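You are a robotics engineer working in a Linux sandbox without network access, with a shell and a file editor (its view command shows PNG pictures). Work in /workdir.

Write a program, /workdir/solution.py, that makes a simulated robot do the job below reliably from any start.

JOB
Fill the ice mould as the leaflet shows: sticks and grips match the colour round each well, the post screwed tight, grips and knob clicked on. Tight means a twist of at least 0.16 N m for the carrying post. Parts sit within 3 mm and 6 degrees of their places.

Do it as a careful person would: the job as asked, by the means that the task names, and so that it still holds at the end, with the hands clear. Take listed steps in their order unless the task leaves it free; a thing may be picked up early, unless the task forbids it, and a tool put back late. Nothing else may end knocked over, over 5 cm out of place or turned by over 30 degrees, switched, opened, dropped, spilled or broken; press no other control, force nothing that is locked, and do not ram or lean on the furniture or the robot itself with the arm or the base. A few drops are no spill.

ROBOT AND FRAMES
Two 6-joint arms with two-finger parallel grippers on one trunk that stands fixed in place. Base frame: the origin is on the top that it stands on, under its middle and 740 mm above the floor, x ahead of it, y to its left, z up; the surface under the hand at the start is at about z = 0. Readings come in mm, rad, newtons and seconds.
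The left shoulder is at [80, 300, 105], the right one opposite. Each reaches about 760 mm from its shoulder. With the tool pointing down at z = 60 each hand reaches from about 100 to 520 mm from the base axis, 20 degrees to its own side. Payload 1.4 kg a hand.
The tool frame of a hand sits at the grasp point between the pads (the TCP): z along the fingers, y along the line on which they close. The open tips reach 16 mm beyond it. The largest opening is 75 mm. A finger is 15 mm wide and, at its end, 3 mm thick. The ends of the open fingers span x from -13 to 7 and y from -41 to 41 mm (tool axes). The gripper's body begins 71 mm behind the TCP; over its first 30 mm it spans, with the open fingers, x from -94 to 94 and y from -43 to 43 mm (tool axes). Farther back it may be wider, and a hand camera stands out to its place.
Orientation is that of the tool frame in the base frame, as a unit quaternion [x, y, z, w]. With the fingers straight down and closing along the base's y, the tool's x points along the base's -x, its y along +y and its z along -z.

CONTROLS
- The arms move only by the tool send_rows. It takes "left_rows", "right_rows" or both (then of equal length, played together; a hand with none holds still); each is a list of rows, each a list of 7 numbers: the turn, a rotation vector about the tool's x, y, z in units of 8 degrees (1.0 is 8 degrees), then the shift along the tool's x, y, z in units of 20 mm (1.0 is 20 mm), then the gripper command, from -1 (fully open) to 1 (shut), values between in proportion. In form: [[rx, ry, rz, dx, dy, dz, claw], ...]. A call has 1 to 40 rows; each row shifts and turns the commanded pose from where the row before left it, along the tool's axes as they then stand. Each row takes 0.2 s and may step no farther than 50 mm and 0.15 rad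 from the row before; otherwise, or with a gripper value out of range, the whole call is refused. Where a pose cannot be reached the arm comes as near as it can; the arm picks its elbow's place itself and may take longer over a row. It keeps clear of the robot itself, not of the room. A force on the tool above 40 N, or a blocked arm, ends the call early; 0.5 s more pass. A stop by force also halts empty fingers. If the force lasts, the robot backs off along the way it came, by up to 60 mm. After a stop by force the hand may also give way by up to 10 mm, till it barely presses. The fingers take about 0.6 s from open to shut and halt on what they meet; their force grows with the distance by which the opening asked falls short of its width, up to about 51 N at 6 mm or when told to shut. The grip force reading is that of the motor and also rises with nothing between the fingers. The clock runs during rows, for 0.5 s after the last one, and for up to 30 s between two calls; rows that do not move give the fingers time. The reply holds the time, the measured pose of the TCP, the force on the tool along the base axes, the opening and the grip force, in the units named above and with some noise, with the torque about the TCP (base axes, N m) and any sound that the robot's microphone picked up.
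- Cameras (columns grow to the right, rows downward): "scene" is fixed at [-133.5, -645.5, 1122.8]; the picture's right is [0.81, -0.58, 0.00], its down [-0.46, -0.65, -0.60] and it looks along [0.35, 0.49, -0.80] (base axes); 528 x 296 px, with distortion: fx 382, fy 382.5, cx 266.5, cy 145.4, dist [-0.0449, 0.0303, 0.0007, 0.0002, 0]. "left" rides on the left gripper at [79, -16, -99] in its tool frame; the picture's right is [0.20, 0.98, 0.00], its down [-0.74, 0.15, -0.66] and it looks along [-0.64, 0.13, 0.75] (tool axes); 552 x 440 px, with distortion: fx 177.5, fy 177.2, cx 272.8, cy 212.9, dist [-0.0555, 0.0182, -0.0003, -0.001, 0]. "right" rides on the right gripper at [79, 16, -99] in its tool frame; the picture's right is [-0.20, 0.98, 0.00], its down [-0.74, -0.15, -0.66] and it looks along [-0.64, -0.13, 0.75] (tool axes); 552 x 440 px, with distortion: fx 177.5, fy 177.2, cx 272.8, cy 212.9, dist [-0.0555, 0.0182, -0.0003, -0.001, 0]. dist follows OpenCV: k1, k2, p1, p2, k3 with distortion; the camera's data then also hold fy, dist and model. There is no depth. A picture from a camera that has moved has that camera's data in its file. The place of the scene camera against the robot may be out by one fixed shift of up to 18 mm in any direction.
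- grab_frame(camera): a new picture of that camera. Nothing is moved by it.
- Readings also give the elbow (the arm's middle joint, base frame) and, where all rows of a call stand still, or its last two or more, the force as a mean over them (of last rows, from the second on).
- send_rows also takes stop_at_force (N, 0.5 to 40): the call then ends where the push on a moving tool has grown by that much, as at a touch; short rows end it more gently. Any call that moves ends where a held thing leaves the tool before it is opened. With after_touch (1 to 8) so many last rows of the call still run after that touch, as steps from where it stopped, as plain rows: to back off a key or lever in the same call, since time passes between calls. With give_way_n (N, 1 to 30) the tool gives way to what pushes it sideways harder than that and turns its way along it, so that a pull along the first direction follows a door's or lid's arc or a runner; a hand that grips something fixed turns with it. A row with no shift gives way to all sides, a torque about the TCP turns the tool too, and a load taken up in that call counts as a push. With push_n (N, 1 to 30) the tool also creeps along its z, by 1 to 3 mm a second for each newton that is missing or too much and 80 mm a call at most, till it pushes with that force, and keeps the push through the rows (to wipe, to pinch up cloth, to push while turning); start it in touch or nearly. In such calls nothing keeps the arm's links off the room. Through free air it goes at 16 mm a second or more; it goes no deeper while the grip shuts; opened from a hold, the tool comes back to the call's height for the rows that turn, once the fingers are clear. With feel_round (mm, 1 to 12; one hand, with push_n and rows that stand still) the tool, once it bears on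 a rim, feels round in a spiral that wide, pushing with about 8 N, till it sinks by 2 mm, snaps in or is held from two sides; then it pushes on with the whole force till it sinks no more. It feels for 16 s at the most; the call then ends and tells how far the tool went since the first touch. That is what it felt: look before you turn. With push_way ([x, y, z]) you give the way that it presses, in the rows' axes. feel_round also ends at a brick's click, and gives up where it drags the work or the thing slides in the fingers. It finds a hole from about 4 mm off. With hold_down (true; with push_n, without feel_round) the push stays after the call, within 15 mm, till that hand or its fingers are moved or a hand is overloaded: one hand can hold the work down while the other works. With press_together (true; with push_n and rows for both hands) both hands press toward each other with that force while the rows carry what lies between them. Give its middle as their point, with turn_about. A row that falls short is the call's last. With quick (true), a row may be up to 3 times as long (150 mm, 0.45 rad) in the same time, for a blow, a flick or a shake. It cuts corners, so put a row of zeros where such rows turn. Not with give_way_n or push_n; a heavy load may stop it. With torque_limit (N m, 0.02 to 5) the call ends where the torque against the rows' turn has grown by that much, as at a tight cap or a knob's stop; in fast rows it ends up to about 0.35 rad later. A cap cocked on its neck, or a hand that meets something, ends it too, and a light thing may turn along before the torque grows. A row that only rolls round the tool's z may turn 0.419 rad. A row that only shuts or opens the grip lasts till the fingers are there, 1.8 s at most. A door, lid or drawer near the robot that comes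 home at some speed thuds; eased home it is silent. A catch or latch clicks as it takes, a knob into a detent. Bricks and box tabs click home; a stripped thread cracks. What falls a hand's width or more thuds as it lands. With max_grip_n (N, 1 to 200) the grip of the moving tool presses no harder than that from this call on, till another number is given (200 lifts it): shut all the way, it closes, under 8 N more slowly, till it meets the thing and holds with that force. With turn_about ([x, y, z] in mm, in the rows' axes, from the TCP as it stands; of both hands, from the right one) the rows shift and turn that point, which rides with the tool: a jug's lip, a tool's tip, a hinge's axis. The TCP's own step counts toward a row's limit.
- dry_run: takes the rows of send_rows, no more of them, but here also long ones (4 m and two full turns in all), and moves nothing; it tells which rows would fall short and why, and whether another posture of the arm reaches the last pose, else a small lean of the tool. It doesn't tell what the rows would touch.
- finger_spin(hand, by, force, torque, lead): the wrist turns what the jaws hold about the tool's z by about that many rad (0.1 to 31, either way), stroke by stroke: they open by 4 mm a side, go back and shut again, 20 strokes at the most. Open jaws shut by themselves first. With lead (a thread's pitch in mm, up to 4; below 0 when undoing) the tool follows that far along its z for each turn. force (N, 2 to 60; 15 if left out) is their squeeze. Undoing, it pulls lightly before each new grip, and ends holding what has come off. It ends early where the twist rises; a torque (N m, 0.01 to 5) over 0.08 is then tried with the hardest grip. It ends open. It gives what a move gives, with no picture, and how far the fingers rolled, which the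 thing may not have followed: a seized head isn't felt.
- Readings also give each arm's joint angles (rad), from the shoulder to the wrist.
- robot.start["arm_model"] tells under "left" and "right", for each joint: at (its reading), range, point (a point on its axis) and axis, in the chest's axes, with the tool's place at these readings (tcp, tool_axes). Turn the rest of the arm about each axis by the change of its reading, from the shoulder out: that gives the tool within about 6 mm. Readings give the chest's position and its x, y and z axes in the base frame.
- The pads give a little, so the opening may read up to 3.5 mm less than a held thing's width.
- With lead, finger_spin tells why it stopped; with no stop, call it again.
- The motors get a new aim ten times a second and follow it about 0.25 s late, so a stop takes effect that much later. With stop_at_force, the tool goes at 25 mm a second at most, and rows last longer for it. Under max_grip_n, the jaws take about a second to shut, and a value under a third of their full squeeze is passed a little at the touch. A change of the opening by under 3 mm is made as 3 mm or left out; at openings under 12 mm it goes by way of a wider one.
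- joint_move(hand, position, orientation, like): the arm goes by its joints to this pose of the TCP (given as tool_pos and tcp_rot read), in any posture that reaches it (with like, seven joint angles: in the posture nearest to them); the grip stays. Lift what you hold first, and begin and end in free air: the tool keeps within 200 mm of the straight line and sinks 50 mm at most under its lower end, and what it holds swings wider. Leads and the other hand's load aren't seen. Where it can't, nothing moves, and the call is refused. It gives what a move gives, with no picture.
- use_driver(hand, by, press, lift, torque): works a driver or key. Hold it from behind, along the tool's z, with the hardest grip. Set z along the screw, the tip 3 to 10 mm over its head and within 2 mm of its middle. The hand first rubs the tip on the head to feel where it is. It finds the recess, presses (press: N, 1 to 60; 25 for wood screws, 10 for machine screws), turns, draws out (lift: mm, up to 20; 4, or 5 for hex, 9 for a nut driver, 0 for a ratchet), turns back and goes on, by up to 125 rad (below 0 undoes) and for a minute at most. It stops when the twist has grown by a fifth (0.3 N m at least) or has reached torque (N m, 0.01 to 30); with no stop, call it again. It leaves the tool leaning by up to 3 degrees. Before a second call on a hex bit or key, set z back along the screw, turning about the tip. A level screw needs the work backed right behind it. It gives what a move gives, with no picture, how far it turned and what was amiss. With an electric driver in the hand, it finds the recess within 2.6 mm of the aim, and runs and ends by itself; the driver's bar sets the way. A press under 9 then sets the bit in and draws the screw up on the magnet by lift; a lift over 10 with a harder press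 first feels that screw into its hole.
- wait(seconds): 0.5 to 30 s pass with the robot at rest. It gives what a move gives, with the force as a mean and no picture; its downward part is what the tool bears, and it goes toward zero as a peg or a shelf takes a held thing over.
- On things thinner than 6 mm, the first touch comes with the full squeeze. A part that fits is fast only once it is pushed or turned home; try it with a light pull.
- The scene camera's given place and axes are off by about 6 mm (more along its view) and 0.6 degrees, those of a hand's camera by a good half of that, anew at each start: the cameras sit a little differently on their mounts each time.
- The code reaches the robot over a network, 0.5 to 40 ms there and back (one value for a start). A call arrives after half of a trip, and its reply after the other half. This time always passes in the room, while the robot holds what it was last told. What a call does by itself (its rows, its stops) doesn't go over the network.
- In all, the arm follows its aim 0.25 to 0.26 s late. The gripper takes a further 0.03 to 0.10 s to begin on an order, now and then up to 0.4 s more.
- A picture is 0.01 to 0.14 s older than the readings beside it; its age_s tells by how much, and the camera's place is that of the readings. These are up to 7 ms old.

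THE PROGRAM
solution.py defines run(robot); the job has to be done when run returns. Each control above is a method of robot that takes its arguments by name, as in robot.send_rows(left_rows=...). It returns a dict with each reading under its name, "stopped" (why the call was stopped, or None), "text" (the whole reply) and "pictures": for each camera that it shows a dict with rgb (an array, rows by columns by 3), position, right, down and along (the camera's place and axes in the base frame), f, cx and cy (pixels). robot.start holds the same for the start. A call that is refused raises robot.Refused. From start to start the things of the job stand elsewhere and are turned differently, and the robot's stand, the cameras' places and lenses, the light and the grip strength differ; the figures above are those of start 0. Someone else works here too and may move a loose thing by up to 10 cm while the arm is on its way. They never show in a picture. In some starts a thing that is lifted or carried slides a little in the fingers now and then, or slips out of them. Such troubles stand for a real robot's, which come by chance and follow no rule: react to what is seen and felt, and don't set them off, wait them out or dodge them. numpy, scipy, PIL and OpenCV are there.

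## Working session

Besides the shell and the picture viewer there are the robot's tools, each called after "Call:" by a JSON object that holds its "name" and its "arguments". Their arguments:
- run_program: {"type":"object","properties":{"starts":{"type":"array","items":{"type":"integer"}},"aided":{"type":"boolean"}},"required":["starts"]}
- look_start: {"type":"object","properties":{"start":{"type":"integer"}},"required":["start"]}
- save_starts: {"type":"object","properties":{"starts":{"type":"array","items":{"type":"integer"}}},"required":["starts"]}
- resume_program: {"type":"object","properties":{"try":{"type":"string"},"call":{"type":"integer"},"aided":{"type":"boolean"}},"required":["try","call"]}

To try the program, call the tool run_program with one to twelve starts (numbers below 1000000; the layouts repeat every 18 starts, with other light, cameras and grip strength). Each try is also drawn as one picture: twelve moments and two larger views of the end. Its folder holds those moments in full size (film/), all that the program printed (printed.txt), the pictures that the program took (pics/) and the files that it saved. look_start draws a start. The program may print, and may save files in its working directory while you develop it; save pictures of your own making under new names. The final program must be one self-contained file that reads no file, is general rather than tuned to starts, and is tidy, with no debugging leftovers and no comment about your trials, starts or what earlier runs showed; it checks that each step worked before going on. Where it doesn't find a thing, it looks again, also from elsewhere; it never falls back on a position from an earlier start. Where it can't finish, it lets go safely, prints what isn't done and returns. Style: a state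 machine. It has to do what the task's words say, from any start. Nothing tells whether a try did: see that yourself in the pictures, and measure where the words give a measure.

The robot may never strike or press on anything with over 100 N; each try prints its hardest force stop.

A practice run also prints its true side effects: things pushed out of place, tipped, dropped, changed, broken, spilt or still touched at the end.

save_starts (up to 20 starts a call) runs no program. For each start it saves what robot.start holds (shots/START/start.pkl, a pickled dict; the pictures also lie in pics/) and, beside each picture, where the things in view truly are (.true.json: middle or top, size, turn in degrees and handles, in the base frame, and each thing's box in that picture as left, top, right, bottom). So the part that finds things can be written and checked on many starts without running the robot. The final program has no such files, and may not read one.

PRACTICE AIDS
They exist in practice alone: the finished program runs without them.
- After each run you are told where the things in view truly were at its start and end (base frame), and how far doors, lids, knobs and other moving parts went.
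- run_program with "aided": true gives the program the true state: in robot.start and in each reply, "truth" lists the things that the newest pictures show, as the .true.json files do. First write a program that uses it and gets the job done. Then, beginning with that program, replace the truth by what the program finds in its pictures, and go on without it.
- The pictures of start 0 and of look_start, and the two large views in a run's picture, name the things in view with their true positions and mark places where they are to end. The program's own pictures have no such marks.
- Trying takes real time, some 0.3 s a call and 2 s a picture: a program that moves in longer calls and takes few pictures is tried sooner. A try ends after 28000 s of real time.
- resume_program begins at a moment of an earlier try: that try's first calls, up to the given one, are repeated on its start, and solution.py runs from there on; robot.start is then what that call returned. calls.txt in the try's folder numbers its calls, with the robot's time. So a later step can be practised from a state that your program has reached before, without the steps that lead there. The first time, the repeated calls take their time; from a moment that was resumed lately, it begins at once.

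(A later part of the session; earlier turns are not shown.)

```bash
cd /workdir && cat src/c_parts.py src/f_plan.py
```

```text
# ---------------------------------------------------------------- parts

# Each shape is a stack of cylinders (radius, from, to), measured from its foot.
SHAPES = {
    "post": [(9.7, 0, 79), (13.6, 79, 100), (5.0, 100, 114)],
    "tube": [(14.3, 0, 2.5), (17.0, 2.5, 50)],
    "stick": [(8.8, 0, 2.5), (10.7, 2.5, 60), (9.3, 60, 61.5)],
    "grip": [(20.7, 0, 29), (19.3, 29, 30.5), (8.0, 30.5, 48), (6.9, 48, 49)],
    "knob": [(14.2, 0, 1), (15.2, 1, 18.5), (19.4, 18.5, 20), (21.0, 20, 28.5), (18.4, 28.5, 31)],
}
TOP_EDGES = {"post": ("plain", 13.3, 100), "tube": ("ridge", 15.25, 50), "stick": ("plain", 9.3, 61.5)}
COLLAR = {"post": 18, "stick": 12}
WEIGHTS = {"post": 1.5}
COLOURS = ("purple", "orange", "green")

# grasp: height of the pads above the part's foot; opening: of the jaws, to go round it.
# Then heights of its foot above the block: where it meets what it goes on, where it has surely gone on,
# where the hand takes it to, and at home.
Handling = namedtuple("Handling", "grasp opening entry inside release seat")
HANDLING = {
    "post": Handling(88, 44, 14, 9.5, 0, 0),
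    "tube": Handling(36, 48, 0, -8, -20, -19),
    "stick": Handling(53, 36, 31, 25, -4, -15),
    "grip": Handling(45, 32, 43, 28, 17, 20),
    "knob": Handling(22, 56, 114, 110, 98, 100),
}
HIDDEN = {"tube": 21, "stick": 48}   # so much of a seated part is out of sight
CLICKING = ("grip", "knob")
HOVER = 40.0


class Part:
    def __init__(self, kind, colour, foot, axis=UP):
        self.kind, self.colour, self.foot, self.axis = kind, colour, np.array(foot, float), unit(np.array(axis, float))
        self.shape = SHAPES[kind]
        self.height, self.radius = self.shape[-1][2], max(step[0] for step in self.shape)

    def __str__(self):
        return " ".join(filter(None, [self.colour, self.kind]))

    def moved(self, pose):
        return Part(self.kind, self.colour, pose(self.foot), pose.R @ self.axis)

    def shifted(self, by):
        return Part(self.kind, self.colour, self.foot + by, self.axis)

    def gripped_width(self):
        return 2 * next(radius for radius, _, high in self.shape if high >= HANDLING[self.kind].grasp)

    def surface(self):
        return np.vstack([self.circle(radius, height, 0, 8)[0] for radius, low, high in self.shape
                          for height in np.linspace(low, high, int((high - low) / 20) + 2)])

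    def cylinders(self):
        """Upright cylinders (x, y, radius, top) that contain the part."""
        return [[*self.foot[:2], radius, self.foot[2] + high] for radius, _, high in self.shape
                if not any(wider > radius and higher > high for wider, _, higher in self.shape)]

    def blocks(self, eye, points, margin, beyond=1.0):
        """Whether the line of sight to each point (or so many times as far) passes through the part."""
        start, rays = eye - self.foot, points - eye
        z, dz = start @ self.axis, rays @ self.axis
        dz = np.where(abs(dz) < 1e-6, 1e-6, dz)
        start, rays = start - z * self.axis, rays - dz[:, None] * self.axis
        a, b = (rays * rays).sum(1) + 1e-9, rays @ start
        hit = np.zeros(len(points), bool)
        for radius, low, high in self.shape:
            root = b * b - a * (start @ start - (radius + margin) ** 2)
            half = np.sqrt(np.maximum(root, 0))
            t0, t1 = (low - margin - z) / dz, (high + margin - z) / dz
            enter = np.maximum(np.maximum((-b - half) / a, np.minimum(t0, t1)), 0)
            leave = np.minimum(np.minimum((half - b) / a, np.maximum(t0, t1)), beyond)
            hit |= (root > 0) & (enter < leave)
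        return hit

    def outline(self, eye, spacing=2.0):
        """Points on the part's silhouette, the directions along it, and those out of it."""
        toward = eye - self.foot
        toward = toward - (toward @ self.axis) * self.axis
        pieces = []
        for radius, low, high in self.shape:
            pieces += [self.circle(radius, low, -1, spacing), self.circle(radius, high, 1, spacing)]
            if norm(toward) > 1.05 * radius:
                heights = np.arange(low + spacing, high - spacing / 2, spacing)[:, None]
                for graze in np.arccos(radius / norm(toward)) * np.array([1, -1]):
                    radial = rot(graze * self.axis) @ unit(toward)
                    pieces.append(np.broadcast_arrays(self.foot + heights * self.axis + radius * radial, self.axis, radial))
        edge = np.concatenate(pieces, 1)
        return edge[:, ~self.blocks(eye, edge[0] + 0.05 * edge[2], 0.0, beyond=9.0)]

    def circle(self, radius, height, facing, spacing):
        u = unit(np.cross(self.axis, [0.8, 0.5, 0.3]))
        angles = np.arange(0, 2 * np.pi, spacing / radius)[:, None]
        radial = np.cos(angles) * u + np.sin(angles) * np.cross(self.axis, u)
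        return np.array([self.foot + height * self.axis + radius * radial, np.cross(self.axis, radial), radial + facing * self.axis])

    def edges(self, eye, sunk):
        """The edges to be looked for, each with the way in which it shows; the lowest so many mm are out of sight."""
        outline = self.outline(eye)
        heights = (outline[0] - self.foot) @ self.axis
        if self.kind not in TOP_EDGES:
            return [("colour", outline[:, heights > sunk])]
        style, radius, height = TOP_EDGES[self.kind]
        top = self.circle(radius, height, 0, 1.5)
        return [("plain" if self.kind == "post" else "colour", outline[:, (heights > sunk) & (abs(heights - height) > 0.1)]),
                (style, top[:, ~self.blocks(eye, top[0] + 0.1 * self.axis, 0.0)])]


# The colour of each part: direction in RGB, range of brightness, and the angle at which a colour is no longer like it.
NEUTRAL = (0.577, 0.577, 0.577)
LOOKS = {
    ("stick", "green"): ((0.56, 0.76, 0.33), 50, 170, 0.22), ("grip", "green"): ((0.44, 0.80, 0.41), 110, 300, 0.22),
    ("stick", "orange"): ((0.89, 0.44, 0.13), 140, 290, 0.25), ("grip", "orange"): ((0.85, 0.48, 0.20), 180, 350, 0.18),
    ("stick", "purple"): ((0.81, 0.35, 0.46), 55, 180, 0.25), ("grip", "purple"): ((0.64, 0.38, 0.67), 110, 340, 0.22),
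    ("tube", None): (NEUTRAL, 250, 400, 0.13), ("knob", None): (NEUTRAL, 170, 450, 0.09), ("post", None): (NEUTRAL, 130, 450, 0.11),
}


def likeness(rgb, kind, colour):
    """From 0 to 1, how much each pixel has the part's hue."""
    direction, low, _, limit = LOOKS[kind, colour]
    brightness = norm(rgb) + 1e-3
    angle = np.arccos(np.minimum(rgb @ unit(np.array(direction)) / brightness, 1))
    return (np.clip(1 - angle / limit, 0, 0.8) / 0.8 * (brightness > 0.6 * low)).astype(np.float32)


def edge_strength(view, part, style, at, normals, reach):
    """How much each place along the normals looks like the part's edge; 1 is just enough."""
    offsets, change = view.profiles(view.rgb, at, normals, reach)
    if style == "plain":
        return offsets, norm(change) / 10
    if style == "ridge":
        blue = cv2.GaussianBlur(np.ascontiguousarray(view.rgb[..., 2]), (0, 0), 0.7)
        inner, middle, outer = (view.sample(blue, at[:, None] + (offsets[:, None] + d) * normals[:, None]) for d in (-3, 0, 3))
        return offsets, np.sqrt(np.maximum(middle - inner, 0) * np.maximum(middle - outer, 0)) / 4
    direction, low, high, _ = LOOKS[part.kind, part.colour]
    direction = unit(np.array(direction, np.float32))
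    unlike = norm(view.rgb - np.clip(view.rgb @ direction, low, high)[..., None] * direction)
    toward = np.maximum(-view.profiles(unlike, at, normals, reach)[1], 0)
    return offsets, toward / 4 if part.kind == "tube" else np.sqrt(toward * norm(change)) / 12


class Fit:
    """A part moved onto its edges in a picture.

    The columns of spread are the likely moves: shifts of the part's middle and turns about it.
    shown is the share of its edges that is in view, agreed the share of those that fits."""

    def __init__(self, view, part, spread, others=(), sunk=-1.0, reaches=(5, 3, 2)):
        self.part, self.shown, self.agreed, self.covariance = part, 0.0, 0.0, spread @ spread.T
        middle, total = part.foot + part.axis * part.height / 2, np.zeros(spread.shape[1] + 1)

        def motion(x):
            move = spread @ x[:-1]
            return Pose(np.zeros(3), np.eye(3)).turned(move[3:], middle).shifted(move[:3])

        for reach in reaches:
            now, rows, count = motion(total), [], 0
            for style, (points, tangents, outward) in part.moved(now).edges(view.pose.p, sunk):
                at, normals = view.across(points, tangents, outward)
                shown = view.shows(points, at, others, 2.0)
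                count += len(shown)
                if not shown.any():
                    continue
                points, at, normals = now.inverse()(points[shown]), at[shown], normals[shown]
                offsets, strength = edge_strength(view, part, style, at, normals, reach)
                errors, height = peaks(offsets, strength, np.exp(-(offsets / reach) ** 2 / 2))
                slopes = [((view.pixels(motion(total + 1e-3 * e)(points)) - at) * normals).sum(1) / 1e-3
                          for e in np.eye(len(total))[:-1]]
                swell = 0.0 if style == "ridge" else 0.25
                rows += list(np.column_stack([errors - swell * total[-1], height > 1, *slopes, np.full(len(at), swell)]))
            if len(rows) < 15:
                return
            rows = np.array(rows)
            errors, found, slopes = rows[:, 0], rows[:, 1], rows[:, 2:]
            step, information = robust_step(slopes, errors, found / 0.8 ** 2, np.eye(len(total)), -total, max(reach / 2, 1.0))
            total += step
        self.part, self.shown = part.moved(motion(total)), len(rows) / count
        self.agreed = np.mean(found * (abs(errors - slopes @ step) < 0.9))
        self.covariance = spread @ np.linalg.inv(information)[:-1, :-1] @ spread.T


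def standing(aside, up):
    return np.diag([aside, aside, up, 0, 0, 0])[:, :3]


def fit_load(view, tool, load, solids, settle):
    """The held part (tool frame): as it was, unless the picture shows clearly that it has slid in the fingers.

    With settle, a good fit close by is taken as well."""
    part = load.moved(tool)
    axes = np.array([np.cross(tool.R[:, 1], part.axis), tool.R[:, 1], part.axis]).T
    spread = np.vstack([axes * [1.3 if settle else 0.6, 0.4, 1.2], np.zeros((3, 3))])
    stay, *slid = (Fit(view, part.shifted(slide * part.axis), spread, solids) for slide in (0, -3.5, -7, -10.5, -14, 3.5))
    best = max(slid, key=lambda fit: fit.agreed * (fit.shown > 0.15))
    if best.shown > 0.15 and best.agreed > max(0.6, stay.agreed + 0.1):
        return best.part.moved(tool.inverse())
    return stay.part.moved(tool.inverse()) if settle and stay.agreed > 0.62 else load


def ring_colours(view, frame, solids):
    """For each well, how much of its ring in the picture has each of the colours."""
    hues = np.array([LOOKS["grip", colour][0] for colour in COLOURS])
    hues, votes = unit(hues - hues.mean(1, keepdims=True)), np.zeros((6, 3))
    for k in range(6):
        points = frame(WELL_CIRCLE * level(k * np.pi / 3) + 21.5 * level(np.arange(24) * np.pi / 12))
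        at = view.pixels(points)
        rgb = view.sample(view.rgb, at)[view.shows(points, at, solids, 2.0)]
        votes[k] = (unit(rgb - rgb.mean(1, keepdims=True)) @ hues.T > 0.8).sum(0) / len(points)
    return votes


def standout(view, kind, colour, feet):
    """How well a part standing on each of the feet would stand out in the picture, and how far that counts."""
    radius, low, high = {"post": (13.6, 100, 100), "stick": (10.7, 14, 56), "knob": (21, 27, 31)}.get(kind, max(SHAPES[kind]))
    u = unit((view.pose.p - feet) * [1, 1, 0])[:, None]
    v = np.cross(UP, u)
    heights = np.linspace(low, high, 4)

    def mean(image, places):
        a, b, z = np.array(places).T[:, :, None]
        at = view.pixels(feet[:, None] + a * u + b * v + z * UP)
        seen = view.sees(at)
        return (view.sample(image, at) * seen).sum(1) / (seen.sum(1) + 1e-6), seen.mean(1)

    r, out, like = 0.65 * radius, radius + 5, likeness(view.rgb, kind, colour)
    inside, seen = mean(like, [(0, b, z) for b in (-r, r) for z in heights] + [(r, 0, low), (-r, 0, high), (0, 0, high)])
    around = [(0, b, z) for b in (-out, out) for z in heights] + [(-out, 0, high), (-0.7 * out, 0.7 * out, high), (-0.7 * out, -0.7 * out, high)]
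    outside, _ = mean(like, around + [(out, 0, -2)] * 2)
    score = inside - outside
    if kind == "post":
        shade = np.log(view.rgb.mean(2) + 10)
        shaft, beside = ([(0, b, z) for b in (-w, w) for z in (20, 35, 50, 65)] for w in (6, 16))
        score = 0.6 * score + np.clip(mean(shade, beside)[0] - mean(shade, shaft)[0], -0.3, 0.3)
    return score, (seen > 0.3) * seen ** 2


def steep(view, feet):
    """Whether the camera looks down on these places steeply enough to tell things apart."""
    toward = view.pose.p - feet
    return (toward[..., 2] > 0.62 * norm(toward)) & view.sees(view.pixels(feet + 25 * UP))


def search_parts(views, kind, colour, count, known, block):
    """Up to so many parts of one kind that stand on the table, apart from the known ones."""
    x, y = np.meshgrid(np.arange(70, 600, 3.0), np.arange(-640, 560, 3.0), indexing="ij")
    feet = np.stack([x, y, np.full_like(x, TRAY_TOP)], -1).reshape(-1, 3)
    feet = feet[norm((feet - block.centre)[:, :2]) > BLOCK_RADIUS + 5]
    total, weight = np.zeros(len(feet)), np.zeros(len(feet))
    for view in views:
        near = np.flatnonzero(steep(view, feet))
        score, counts = standout(view, kind, colour, feet[near])
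        total[near] += score * counts
        weight[near] += counts
    score, found = total / (weight + 0.6), []
    for part in known:
        score[norm((feet - part.foot)[:, :2]) < part.radius + 8] = 0
    for _ in range(count + 14):
        best = score.argmax()
        if len(found) == count or score[best] < 0.12:
            break
        fits = [Fit(view, Part(kind, colour, feet[best]), standing(4, 1.5), [*known, *found], COLLAR.get(kind, -1), (7, 5, 3, 2))
                for view in views if steep(view, feet[best])]
        weights = np.array([fit.shown ** 3 / norm(fit.covariance.diagonal()) ** 0.25 for fit in fits]) + 1e-9
        agreed = weights @ [fit.agreed for fit in fits] / weights.sum() if fits else 0.0
        good = agreed > (0.55 if colour else 0.66) and max(fit.shown for fit in fits) > 0.6
        score[norm(feet - feet[best]) < (32 if good else 14)] = 0
        if good:
            weights *= [fit.agreed ** 4 for fit in fits]
            found.append(Part(kind, colour, weights @ [fit.part.foot for fit in fits] / weights.sum()))
    return found

# ---------------------------------------------------------------- keeping clear

TRANSIT_MARGINS = ((22.0, 60), (17.0, 120), (12.0, 200), (8.0, 300))   # each with the number of waypoints to be tried


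class Obstacles:
    """Upright cylinders (x, y, radius, top) on the table."""

    def __init__(self, cylinders):
        self.cylinders = np.array(cylinders, float)

    def clearance(self, points):
        low, high = points.min(0), points.max(0)
        x, y, radius, top = self.cylinders.T
        reach = radius + 30
        x, y, radius, top = self.cylinders[(x > low[0] - reach) & (x < high[0] + reach) & (y > low[1] - reach)
                                           & (y < high[1] + reach) & (top > low[2] - 30)].T
        aside, above = np.sqrt((points[:, :1] - x) ** 2 + (points[:, 1:2] - y) ** 2) - radius, points[:, 2:] - top
        apart = np.where((aside > 0) & (above > 0), np.sqrt(aside ** 2 + above ** 2), np.maximum(aside, above))
        return min(apart.min(initial=30.0), low[2] - TRAY_TOP)


def wall(point, heading, top):
    """A cylinder so wide that it fills all that lies beyond a point."""
    return [*(point[:2] + 1e5 * level(heading)[:2]), 1e5, top]


def route(arm, goal, obstacles):
    """Corners of a short joint path to the goal along which the hand and its load keep clear."""
    shape, ends = arm.shape(), np.array([arm.at(), goal])
    end_poses = [arm.pose(q) for q in ends]
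    end_room = [obstacles.clearance(pose(shape)) for pose in end_poses]
    scale, random = np.array([400.0, 400, 350, 220, 200, 130]), np.random.default_rng(0)
    raised = [arm.joints(pose.shifted(lift * UP)) for pose in end_poses for lift in (20, 45, 75, 110)]

    def free(q):
        pose = arm.pose(q)
        near_ends = [room - 1.5 + margin / 160 * max(norm(pose.p - end.p) - 25, 0) for room, end in zip(end_room, end_poses)]
        return obstacles.clearance(pose(shape)) >= min(margin, *near_ends)

    def open_between(a, b):
        count = int(norm((b - a) * scale) / 9) + 1
        return all(free(a + (b - a) * ((k * 0.618 + 0.5) % 1)) for k in range(count + count // 2))

    for margin, count in TRANSIT_MARGINS:
        if open_between(*ends):
            return [goal]
        nodes = [*ends, *(q for q in raised if joint_room(q) > 0.05)]
        for _ in range(30 * count):
            if len(nodes) == count:
                break
            q = ends[0] + np.clip(random.uniform(-0.3, 1.3), 0, 1) * (ends[1] - ends[0])
            q = q + random.normal(size=6) * random.uniform(10, 50 + count / 5) / scale
            if joint_room(q) > 0.07 and free(q):
                nodes.append(q)
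        nodes, checked = np.array(nodes), set()
        cost = norm((nodes[:, None] - nodes) * scale) + 40
        for _ in range(3 * count):
            length, before = dijkstra(cost, indices=0, return_predecessors=True)
            if length[1] > 1e5:
                break
            path = [1]
            while path[-1]:
                path.append(before[path[-1]])
            for a, b in zip(path, path[1:]):
                if (a, b) not in checked and not open_between(nodes[a], nodes[b]):
                    cost[a, b] = cost[b, a] = 1e6
                    break
                checked.add((a, b))
            else:
                return list(nodes[path[-2::-1]])
    raise Trouble("no clear way for the %s arm" % arm.side)


# ---------------------------------------------------------------- choosing poses

BEST_STANCE = 19.0


def upright(load, foot, heading):
    """The tool pose that stands its load upright on a point."""
    across = unit(np.array([0.0, 1.0, 0.0]) - load.axis[1] * load.axis)
    R = rot_z(heading) @ np.array([np.cross(across, load.axis), across, load.axis])
    return Pose(foot - R @ load.foot, R)


def held(part, lean):
    """The part in the frame of a tool that has taken it with this lean."""
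    axis = attitude(0.0, lean).T @ UP
    return Part(part.kind, part.colour, PAD - HANDLING[part.kind].grasp * axis, axis)


def best_stance(arm, load, foot, rise, obstacles, pressing=False):
    """The merit of the best heading at which the hand can stand a load on a point from above, and that heading."""
    hand, best = hand_points(arm.side, HANDLING[load.kind].opening), (-np.inf, None)
    for turn in sorted(np.arange(-2.3, 2.31, 0.115), key=abs):
        if best[0] >= BEST_STANCE - 1.2 * abs(turn):
            break
        heading = arm.bearing(foot) + turn
        pose = upright(load, foot, heading)
        q = arm.joints(pose)
        if joint_room(q) < 0.035:
            continue
        lead = arm.lead(q, -30.0) if pressing else np.zeros(6)
        room = min(joint_room(q), joint_room(q + lead), joint_room(arm.joints(pose.shifted(rise * UP))))
        merit = 24 * min(room, 0.25) + 150 * min(room - 0.09, 0) - 1.2 * abs(turn) - 10 * norm(lead[3:])
        if room >= 0.035 and merit + 13 > best[0]:
            clearance = obstacles.clearance(pose(hand))
            merit += min(clearance, 13) + 2 * min(clearance - 6, 0)
            if clearance > 1.5 and merit > best[0] and arm.allows(pose):
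                best = (merit, heading)
    return best


def widest_sweep(arm, post, obstacles):
    """How the arm can turn the post farthest in one stroke: the angle, the post in the tool's frame, the headings."""
    hand, best = hand_points(arm.side, HANDLING["post"].opening), (0.0, None, None)
    for lean in np.arange(0.1, 0.9, 0.07):
        load, run = held(post, lean), []
        for heading in arm.bearing(post.foot) + np.arange(2.4, -2.5, -0.1):
            pose = upright(load, post.foot, heading)
            fits = joint_room(arm.joints(pose)) > 0.08 and obstacles.clearance(pose(hand)) > 12
            run = run + [heading] if fits else []
            if len(run) > 5 and run[0] - run[-1] > best[0] + 0.05:
                if joint_room(arm.joints(upright(load, post.foot + (HOVER + 5) * UP, np.mean(run)))) > 0.07:
                    best = (run[0] - run[-1], load, run)
    return best


def viewpoint(arm, foci, spread, earlier, obstacles, random):
    """Joint positions from which the camera shows most of the table round some points, apart from the earlier views."""
    x, y = np.meshgrid(np.arange(110, 540, 30.0), np.arange(-600, 560, 30.0))
    cells, foci = np.stack([x, y, np.full_like(x, TRAY_TOP)], -1).reshape(-1, 3), np.array(foci)
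    wanted = np.exp(-(norm((cells[:, None] - foci)[..., :2]).min(1) / spread) ** 2 / 2)
    for view in earlier:
        wanted *= 1 - 0.8 * shown_well(view, cells, view.pose)
    shape, best = arm.shape(), (0.0, None)
    for _ in range(400):
        place = random.uniform([130, foci[:, 1].min() - 1.5 * spread, 110], [440, foci[:, 1].max() + 1.5 * spread, 250])
        pose = Pose(place, attitude(arm.bearing(place) + random.uniform(-1.0, 1.0), random.uniform(0.0, 0.5)))
        q, camera = arm.joints(pose), pose @ arm.mount
        if joint_room(q) < 0.12:
            continue
        gain = wanted @ shown_well(arm.view, cells, camera) / (1 + 0.08 * norm(q - arm.at()))
        gain *= np.prod([1 - np.exp(-(norm(camera.p - view.pose.p) / 60) ** 2) for view in earlier])
        if gain > best[0] and obstacles.clearance(pose(shape)) > 26:
            best = (gain, q)
    if best[1] is None:
        raise Trouble("the %s arm has no place to look from" % arm.side)
    return best[1]


def shown_well(view, cells, camera):
    """From 0 to 1, how well a camera at this pose shows things that stand on the cells."""
    toward = camera.p - cells
    aside = 14 * unit(np.cross(UP, toward))
    inside = [view.sees(view.pixels(cells + height * UP + s * aside, camera)) for height in (10, 55, 105) for s in (1, -1)]
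    return np.mean(inside, 0) ** 3 * (toward[:, 2] > 0.66 * norm(toward)) * np.minimum(240 / norm(toward), 1)


def calibration_poses(arm, block, done, count, obstacles, random):
    """Joint positions, as unlike each other and the done ones as can be, from which the rings are in view."""
    shape, found = arm.shape(), []
    rings = np.vstack([block.well(np.arange(6)) + aside for aside in 22 * level(np.arange(4) * np.pi / 2)])
    for _ in range(6000):
        pose = Pose(block.centre + random.uniform([-130, -130, 50], [70, 130, 170]),
                    attitude(arm.bearing(block.centre) + random.uniform(-1.1, 1.1), random.uniform(0, 0.65)))
        camera = pose @ arm.mount
        toward = camera.p - block.centre
        if norm(toward) > 260 or toward[2] < 0.6 * norm(toward) or joint_room(arm.joints(pose)) < 0.1:
            continue
        if arm.view.sees(arm.view.pixels(rings, camera)).mean() > 0.9 and obstacles.clearance(pose(shape)) > 26:
            found.append(arm.joints(pose))
        if len(found) == 200:
            break
    if len(found) < count:
        raise Trouble("the %s arm can't get the block in view" % arm.side)
    found, chosen = np.array(found), [arm.at(), *done]
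    for _ in range(count):
        chosen.append(found[norm((found[:, None] - np.array(chosen)) * [1, 2, 2, 1.5, 1.5, 0.7]).min(1).argmax()])
    chosen, tour = chosen[-count:], [arm.at()]
    while chosen:
        tour.append(chosen.pop(int(np.argmin([norm(q - tour[-1]) for q in chosen]))))
    return tour[1:]
```

```bash
cd /workdir && cat src/g_table.py src/z_dev.py src/d_hand.py
```

```text
# ---------------------------------------------------------------- what is where

Site = namedtuple("Site", "kind well")   # the well is None for the block's middle
POST = Site("post", None)
SITES = [POST, *(Site(kind, k) for kind in ("tube", "stick", "grip") for k in range(6)), Site("knob", None)]
TRAY_SIDE = {"post": "right", "tube": "left", "stick": "left", "grip": "right", "knob": "right"}
PARKED = {side: Pose([210, 470 * s, 220], attitude(0.85 * s, 0.3)) for side, s in SIDE.items()}


def in_block(site, height):
    """A point on a site's axis, in the block's frame."""
    return height * UP + (0 if site.well is None else WELL_CIRCLE * level(site.well * np.pi / 3))


class Table:
    """What is known of the things on the table."""

    def __init__(self):
        self.block, self.votes = None, np.zeros((6, 3))
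        self.loose, self.vacated, self.seen, self.filled = [], [], [], []

    def colour(self, site):
        return COLOURS[self.votes[site.well].argmax()] if site.kind in ("stick", "grip") else None

    def seated(self, site):
        """The part that belongs on a site, in the block's frame."""
        return Part(site.kind, self.colour(site), in_block(site, HANDLING[site.kind].seat))

    def solids(self, without=None):
        return [*(part for part in self.loose if part is not without),
                *(self.seated(site).moved(self.block.frame()) for site in self.filled)]

    def next_sites(self):
        """The empty sites of the first step that isn't finished."""
        empty = [site for site in SITES if site not in self.filled]
        return [site for site in empty if site.kind == empty[0].kind]

    def missing(self, load=None):
        """How many parts of each kind and colour are needed but not found."""
        needed = Counter((site.kind, self.colour(site)) for site in SITES if site not in self.filled)
        return needed - Counter((part.kind, part.colour) for part in [*self.loose, load] if part)

    def obstacles(self, arm, without=None, site=None):
        """All that an arm has to keep clear of; with a site, apart from what lies right under the fingers there."""
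        other = -SIDE[arm.side]
        unseen = max([TRAY_TOP + SHAPES[kind][-1][2] for kind, _ in self.missing(arm.load)], default=0)
        cylinders = [[*arm.foot[:2], 60, 115], [*arm.foot[:2], 38, 180], [60, 300 * other, 70, 500], [210, 470 * other, 140, 500],
                     [0, 0, 60, 600], wall(np.zeros(2), np.pi, 600)]   # the robot itself and its camera's pole
        if self.block is None:
            return Obstacles([*cylinders, wall(np.zeros(2), 0.0, unseen)])
        centre = self.block.centre
        spread = np.array([centre + BLOCK_RADIUS * level(heading) for heading in (0.0, np.pi / 2, -np.pi / 2)]
                          + [foot + [15, 0, 0] for foot in self.seen])
        low, high = spread.min(0), spread.max(0)
        cylinders += [wall(high + 25, 0.0, 60), wall(high + 60, 0.0, 600)]
        cylinders += [wall(high + 70, np.pi / 2, 100), wall(low - 70, -np.pi / 2, 100)]
        cylinders += [wall(centre + 125 * level(heading), heading, unseen) for heading in np.pi / 2 * np.arange(1, 4)]
        cylinders += [[*centre[:2], BLOCK_RADIUS + 1, BLOCK_TOP - (12 if site else 0)], [*centre[:2], 5, BLOCK_TOP + 15]]
        for part in self.solids(without):
            if not site or norm((part.foot - self.block.frame()(in_block(site, 0)))[:2]) > 5:
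                cylinders += part.cylinders()
        return Obstacles(cylinders)

    def find_block(self, view):
        """The block's frame from a search of the whole picture, with the wells numbered as before; or None."""
        seated = [self.seated(site) for site in self.filled]
        frame = find_block(view, seated, self.block.turn if self.block else 0.0)
        if frame is None:
            return None
        votes = ring_colours(view, frame, [part.moved(frame) for part in seated])
        steps = max((0, 1, -1), key=lambda k: (np.roll(votes, -k, 0) * self.votes).sum())
        return frame @ Pose(np.zeros(3), rot_z(steps * np.pi / 3))

    def refit(self, view, part, aside=4.0, reaches=(7, 5, 3, 2), start=0.0):
        return Fit(view, part.shifted(start), standing(aside, 1.0), self.solids(part), COLLAR.get(part.kind, -1), reaches)

    def seek(self, view, part):
        """The part's fit at its known place, or else a good one close by."""
        fit = self.refit(view, part)
        if fit.agreed < 0.5 and fit.shown > 0.4:
            starts = np.vstack([10 * k * level(np.arange(6 * k) * np.pi / (3 * k)) for k in (1, 2)])
            near = max((self.refit(view, part, start=start) for start in starts), key=lambda fit: fit.agreed * (fit.shown > 0.5))
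            fit = near if near.shown > 0.5 and near.agreed > 0.68 else fit
        return fit

    def review(self, view, parts):
        """Corrects the places of parts that the picture shows well; forgets those that are gone, and gives them."""
        gone = []
        for part in (part for part in parts if steep(view, part.foot)):
            fit = self.seek(view, part)
            if fit.shown > 0.7 and fit.agreed < 0.3:
                gone.append(part)
            elif fit.shown > 0.7 and fit.agreed > 0.68 and norm(fit.part.foot - part.foot) > 6:
                part.foot = fit.part.foot
        self.loose = [part for part in self.loose if part not in gone]
        return gone

    def search(self, views, kinds):
        for (kind, colour), count in sorted(self.missing().items(), key=lambda item: item[0][1] is None):
            if kind in kinds:
                found = search_parts(views, kind, colour, count, self.solids(), self.block)
                self.loose += found
                self.seen += [part.foot for part in found]

    def take(self, part):
        self.loose.remove(part)
        if part.kind not in COLLAR:
            self.vacated.append(part.foot)

    def free_spots(self):
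        """Flat places on the trays where something has stood."""
        return [spot for spot in self.vacated if all(norm((spot - part.foot)[:2]) > part.radius + 28 for part in self.loose)]


# ---------------------------------------------------------------- choosing the next move

# A part is taken by an arm with the tool at a pose, and brought to a site or else stood on a spot of a tray.
Move = namedtuple("Move", "merit side part grasp site spot", defaults=(None,) * 5)
NO_MOVE = Move(-np.inf)
GOOD_MOVE, FAIR_MOVE = 11.0, 0.0
LEANS = np.arange(-0.32, 0.85, 0.07)


def placing_stance(table, arm, load, site, spot):
    if site is None:
        return best_stance(arm, load, spot, HOVER, table.obstacles(arm))
    handling = HANDLING[site.kind]
    foot = table.block.frame()(in_block(site, handling.release))
    return best_stance(arm, load, foot, max(handling.entry + 20 - handling.release, HOVER), table.obstacles(arm, site=site),
                       pressing=site.kind in CLICKING)


def best_move(table, arm, parts, site, spot, liked_lean):
    """The best way for one arm to bring one of the parts to a site or spot; nearer parts are tried first."""
    best, placing = NO_MOVE, {}
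    for part in sorted(parts, key=lambda part: norm(part.foot - arm.foot)):
        obstacles = table.obstacles(arm, without=part)
        for lean in sorted(LEANS, key=lambda lean: abs(lean - liked_lean)):
            load, cost = held(part, lean), 8 * abs(lean - liked_lean)
            if best.merit > BEST_STANCE - 2 - cost:
                break
            if lean not in placing:
                placing[lean] = placing_stance(table, arm, load, site, spot)[0]
            if placing[lean] - cost > best.merit:
                merit, heading = best_stance(arm, load, part.foot, HOVER, obstacles)
                if min(merit, placing[lean]) - cost > best.merit:
                    best = Move(min(merit, placing[lean]) - cost, arm.side, part, upright(load, part.foot, heading), site, spot)
        if best.merit >= min(GOOD_MOVE, max(placing.values()) - 3):
            break
    return best


def next_move(table, arms, liked_lean):
    """Fills the farthest empty site first; where no arm reaches both part and site, one hands it on to the other."""
    sites = table.next_sites()
    near = arms[TRAY_SIDE[sites[0].kind]]
    far = arms[OTHER[near.side]]
    site = max(sites, key=lambda site: norm(table.block.frame()(in_block(site, 0)) - near.foot))
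    parts = [part for part in table.loose if (part.kind, part.colour) == (site.kind, table.colour(site))]
    best = best_move(table, near, parts, site, None, liked_lean)
    if best.merit < GOOD_MOVE - 4:
        best = max(best, best_move(table, far, parts, site, None, liked_lean), key=lambda move: move.merit)
    if best.merit >= FAIR_MOVE:
        return best
    for giver, taker in ((near, near), (near, far), (far, near)):
        for spot in sorted(table.free_spots(), key=lambda spot: max(norm(spot - giver.foot), norm(spot - taker.foot)))[:3]:
            if best_move(table, taker, [Part(site.kind, table.colour(site), spot)], site, None, liked_lean).merit > FAIR_MOVE + 2:
                relay = best_move(table, giver, parts, None, spot, liked_lean)
                if relay.merit > FAIR_MOVE:
                    return relay
    if best.side is None:
        raise Trouble("no arm can bring the %s to its place" % table.seated(site))
    return best




# ---- dev only
import pickle as _pickle, time as _time, io as _io, glob as _glob, sys as _sys
np.set_printoptions(precision=2,suppress=True,linewidth=200)
_CFG=dict(stop=None,resume=None,patch=None)
class _P(_pickle.Pickler):
    def persistent_id(s,o):
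        if isinstance(o,_Rec): return ('robot',)
        if isinstance(o,type) and globals().get(o.__name__) is o and o.__name__ in('Job','Arm','Table','Pose','Part','Block','Site','Move','View','State','Lying'): return ('cls',o.__name__)
        if isinstance(o,np.ndarray) and o.ndim==3 and o.size>1e5: return ('none',)
        if isinstance(o,np.ndarray) and o.ndim==2 and o.size>1e5: return ('mask',np.packbits(o>.5).tobytes(),o.shape)
class _U(_pickle.Unpickler):
    robot=None
    def persistent_load(s,i):
        if i[0]=='mask': return np.unpackbits(np.frombuffer(i[1],np.uint8))[:i[2][0]*i[2][1]].reshape(i[2]).astype(np.float32)
        return s.robot if i[0]=='robot' else None if i[0]=='none' else globals()[i[1]]
def _dumps(o): b=_io.BytesIO();_P(b).dump(o);return b.getvalue()
def _loads(b,robot=None): u=_U(_io.BytesIO(b));u.robot=robot;return u.load()
class _Rec:
    def __init__(s,robot):
        s._r=robot;s.start=robot.start;s.Refused=robot.Refused;s.f=open('rec.pkl','wb');s.n=0;s.dt=[];_pickle.dump(('start',{},robot.start),s.f);s.truth=robot.start.get('truth');s.t=0;s.last=None
    def note(s,tag,**kw): _pickle.dump(('note',tag,dict(kw,n=s.n)),s.f);s.f.flush()
    def __getattr__(s,name):
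        fn=getattr(s._r,name)
        def call(**kw):
            t=_time.time();r=fn(**kw);s.dt.append((name,_time.time()-t,r.get('time')));s.n+=1;_pickle.dump((name,kw,r),s.f);s.f.flush();s.t=r.get('time') or s.t
            if r.get('truth'): s.truth=r['truth']
            ex=[l for l in r.get('text','').split('\n') if l and not l.startswith(('left_','right_','chest','time','taken')) and 'joints allow' not in l]
            if name!='dry_run' and (ex or r.get('stopped')): print('   #%d %s:'%(s.n,name),r.get('stopped'),ex)
            return r
        return call
def _true(job,kind,near):
    """things of a kind near a point, in my block frame (z from the table)"""
    T=job.robot.truth or [];b=[t for t in T if 'block' in t['name']]
    if b: job.robot.tb=b[0]
    b=job.robot.__dict__.get('tb')
    if not b or job.table.block is None: return None
    B=job.table.block;tb=Block(*b['centre'][:2],B.turn+wrap(np.radians(b['yaw']+120)-B.turn,np.pi/3));G=B.frame()@tb.frame().inverse()
    L=[(G(np.array([*t['centre'][:2],t['foot_top_z'][0]],float)),t['tilt'],t['name']) for t in T if kind in t['name']]
    return min(L,key=lambda l:norm(l[0]-near)) if L else None
def _instrument():
    if 'Job' not in globals(): return
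    look=Arm.look
    def _look(s):
        v=look(s);s.robot.note('look',data=_dumps(dict(side=s.side,pose=v.pose,tool=s.pose(),mount=s.mount,load=s.load,q=s.q,play=s.play,gap=s.gap)));return v
    Arm.look=_look
    follow=Arm.follow
    def _follow(s,path,free=True,push=0.):
        follow(s,path,free,push);g=s.pose(path[-1]);p=s.pose()
        if not free or norm(p.p-g.p)>4: print('      #%d follow%s err'%(s.robot.n,'' if free else '*'),p.p-g.p,'rot %.0f'%(1000*norm(rotvec(p.R@g.R.T))),'F',s.force,'T',s.torque,'gap',s.gap)
    Arm.follow=_follow
    press=Arm.press
    def _press(s,q,f): press(s,q,f);print('      #%d press'%s.robot.n,f[-1],s.pose().p-s.pose(q).p,'F',s.force,'T',s.torque,s.sounds)
    Arm.press=_press
    jaws=Arm.jaws
    def _jaws(s,*a): p=s.pose().p;jaws(s,*a);print('      #%d jaws'%s.robot.n,a,'gap',s.gap,'moved',s.pose().p-p,'F',s.force,'T',s.torque)
    Arm.jaws=_jaws
    cal=Arm.calibrate
    def _cal(s,si,f):
        r=cal(s,si,f);print('      cal',len(si),'misfit %.2f'%r[1],r[0].centre,'%.1f'%np.degrees(r[0].turn),s.offsets*1000,s.base(s.foot)[2].round(1));return r
    Arm.calibrate=_cal
    init=Fit.__init__
    def _init(s,view,part,*a,**k):
        init(s,view,part,*a,**k);fr=_sys._getframe(1);who=fr.f_code.co_name
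        while who in('refit','seek'): fr=fr.f_back;who=fr.f_code.co_name
        if who in('pick','check') or who=='review' and s.agreed<.5 and s.shown>.5: print('      fit[%s] %s shown %.2f agreed %.2f moved'%(who,part,s.shown,s.agreed),s.part.foot-part.foot)
    Fit.__init__=_init
    global fit_load
    fl=fit_load
    def fit_load(v,tool,load,so,settle):
        r=fl(v,tool,load,so,settle);d=r.foot-load.foot
        if norm(d)>0: print('      load moved along %.1f across %.1f y %.1f'%(d@load.axis,d@np.cross([0,1,0],load.axis),d[1]))
        return r
    sight=Job.sight
    def _sight(s):
        b=s.table.block;v=sight(s);t=''
        if s.arm.load and s.move.site:
            f=s.arm.pose()(s.arm.load.foot);tr=_true(s,s.arm.load.kind,f);t='offset %s'%s.load_offset()+(' true-seen %s tilt %s'%(tr[0]-f,tr[1]) if tr else '')
        print('      #%d sight dblock'%s.robot.n,s.frame.p-b.centre,'tilt',(1000*s.frame.R[:2,2]).round(),t);return v
    Job.sight=_sight
    def wrapstate(st):
        fn=getattr(Job,st.name.lower())
        def f(s,*a):
            r=s.robot
            if _sys._getframe(1).f_code.co_name=='run':
                r.note('state',state=st.name,job=_dumps(s));m=s.move;x=''
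                if st is State.PICK: x='%s %s at %s -> %s merit %.0f lean %.0f'%(m.side,m.part,m.part.foot,m.site or m.spot,m.merit,np.degrees(np.arccos(-m.grasp.R[2,2])))
                if st is not State.CHOOSE: print('#%d t=%.0f %s'%(r.n,r.t,st.name),x)
                if _CFG['stop'] and _CFG['stop'](s,st): return None
            o=fn(s,*a)
            if st is State.SURVEY:
                for p in s.table.loose: print('     ',p,p.foot)
            if st is State.PICK: print('      load',s.arm.load.foot,s.arm.load.axis)
            if st is State.CHECK:
                p=s.table.seated(s.move.site).moved(s.frame);tr=_true(s,p.kind,p.foot)
                if tr: print('      TRUE',tr[2],tr[0]-p.foot,'z',tr[0][2],'tilt',tr[1])
            return o
        setattr(Job,st.name.lower(),f)
    for st in State: wrapstate(st)
def _resumed(rec):
    name,n=_CFG['resume'];f=open(sorted(_glob.glob('/workdir/runs/%s*/rec.pkl'%name))[0],'rb');got=None
    while True:
        try: x=_pickle.load(f)
        except Exception: break
        if x[:2]==('note','state') and x[2]['n']==n and got is None: got=x[2]
    job=_loads(got['job'],rec);rec.n=n;st=State[got['state']]
    if _CFG['patch']: st=_CFG['patch'](job) or st
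    job.run(st)
_run=globals().get('run')
def run(robot):
    import traceback
    t=_time.time();rec=_Rec(robot);out=_sys.stdout;_sys.stdout=open('log.txt','w',buffering=1);_instrument()
    try: _resumed(rec) if _CFG['resume'] else _run(rec)
    except Exception: traceback.print_exc(file=_sys.stdout)
    finally:
        _sys.stdout=out;L=open('log.txt').read().split('\n');print('\n'.join([l[:150] for l in L if re.match(r'[A-Z_]+: |Not done|The mould|\w*Error',l)][-12:]))
        print('real %.0f s, cpu %.0f s, %d calls, sim %.0f s'%(_time.time()-t,_time.process_time(),rec.n,rec.t))

# ---------------------------------------------------------------- the hand's own shape (tool frame)

FULL_GAP = 75.0
PAD = np.array([-1.0, 0.0, 10.0])


def finger_corners(gap, sign):
    """Corners of a finger and of the slide that carries it."""
    finger = [[7, 0, 16], [7, 2.5, 16], [-6, 0, 16], [7, 0, -58], [7, 24, -50], [-72, 0, -58], [-72, 4, -58], [-50, 0, -35]]
    slide = [[x, y, z] for x in (8, -80) for y in (-40, 26) for z in (-57, -72)]
    return [(np.array(corners, float) + [0, gap / 2, 0]) * [1, sign, 1] for corners in (finger, slide)]


def hand_mask(view, mount):
    """Zero where the hand covers the picture."""
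    free = np.ones(view.rgb.shape[:2], np.uint8)
    body = np.array([[x, y, z] for x in (10, -90) for y in (-46, 46) for z in (-70, -170)], float)
    for corners in [*finger_corners(view.gap, 1), *finger_corners(view.gap, -1), body]:
        cv2.fillConvexPoly(free, cv2.convexHull(np.round(view.pixels(corners, mount)).astype(np.int32)), 0)
    return cv2.erode(free, np.ones((5, 5)), borderValue=0).astype(np.float32)


def fit_fingers(views, mount):
    """The camera's place on the hand (shift, turn) from the fingers' outlines, and its information matrix."""
    lines = [((6.8, 18.8, -40), (6.8, 7.8, -13.8), 1, 14), ((6.8, 6.5, -9.1), (6.8, 2.8, 11.5), 1, 10),
             ((-49.5, 1.9, -35), (-13.6, -0.5, 4.4), -1, 18), ((6, 1.4, 16), (6, 1.6, 16), 0, 1)]
    points, tangents, outward = [], [], []
    for sign in (1, -1):
        for start, end, side, count in lines:
            line = (np.linspace(start, end, count) + [0, FULL_GAP / 2, 0]) * [1, sign, 1]
            points += list(line)
            tangents += [unit(np.subtract(end, start) * [1, sign, 1])] * count
            outward += [[0, side * sign, side == 0]] * count
    points, tangents, outward = np.array(points), np.array(tangents), np.array(outward, float)
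    grey = np.mean([view.rgb.mean(2) for view in views], 0)
    view, total, prior = views[0], np.zeros(6), np.diag(1 / np.array([4, 4, 4, 0.004, 0.004, 0.004]))
    for reach in (12, 9, 6, 4, 3, 2):
        at, normals = view.across(points, tangents, outward, remount(mount, total))
        offsets, steps = view.profiles(grey, at, normals, reach)
        errors, height = peaks(offsets, -steps)
        slopes = np.stack([((view.pixels(points, remount(mount, total + 1e-4 * e)) - at) * normals).sum(1) / 1e-4
                           for e in np.eye(6)], 1)
        step, information = robust_step(slopes, errors, (height > 15) / 0.6 ** 2, prior, -total, reach / 3)
        total += step
    return total, information


def remount(mount, error):
    return Pose(mount.p + error[:3], rot(error[3:]) @ mount.R)


@lru_cache
def hand_points(side, gap):
    """Points all over the hand's surface, camera included."""
    points = []
    for sign in (1, -1):
        for z in np.linspace(16, -58, 11):
            thick, back = np.interp(z, [-58, -50, -12, 16], [24, 23, 7, 2.5]), max(-6 - 0.88 * (16 - z), -75)
            points += [[7 + u * (back - 7), sign * (gap / 2 + thick * (1 - u) + 2.5 * u), z]
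                       for u in np.linspace(0, 1, int((7 - back) / 10) + 2)]
            points += [[x, sign * gap / 2, z] for x in (7, back)]
        points += [[x, sign * y, -58] for x in np.linspace(-80, 7, 8) for y in (0, gap / 4, gap / 2, gap / 2 + 24)]
    points += [[x, y, z] for x in np.linspace(-90, 10, 9) for y in np.linspace(-43, 43, 7) for z in (-71, -86, -101)
               if z == -71 or x in (-90, 10) or abs(y) == 43]
    points += [[-44 + 33 * np.cos(a), 33 * np.sin(a), z] for z in range(-115, -200, -20) for a in np.arange(12) * np.pi / 6]
    points += [[x, -SIDE[side] * 0.19 * x + y, -112] for x in np.linspace(15, 80, 6) for y in (-9, 9)]
    around = unit(np.array([d for d in np.ndindex(3, 3, 3) if d != (1, 1, 1)]) - 1.0)
    return np.vstack([points, [93, -SIDE[side] * 18, -110] + 19 * around])
```

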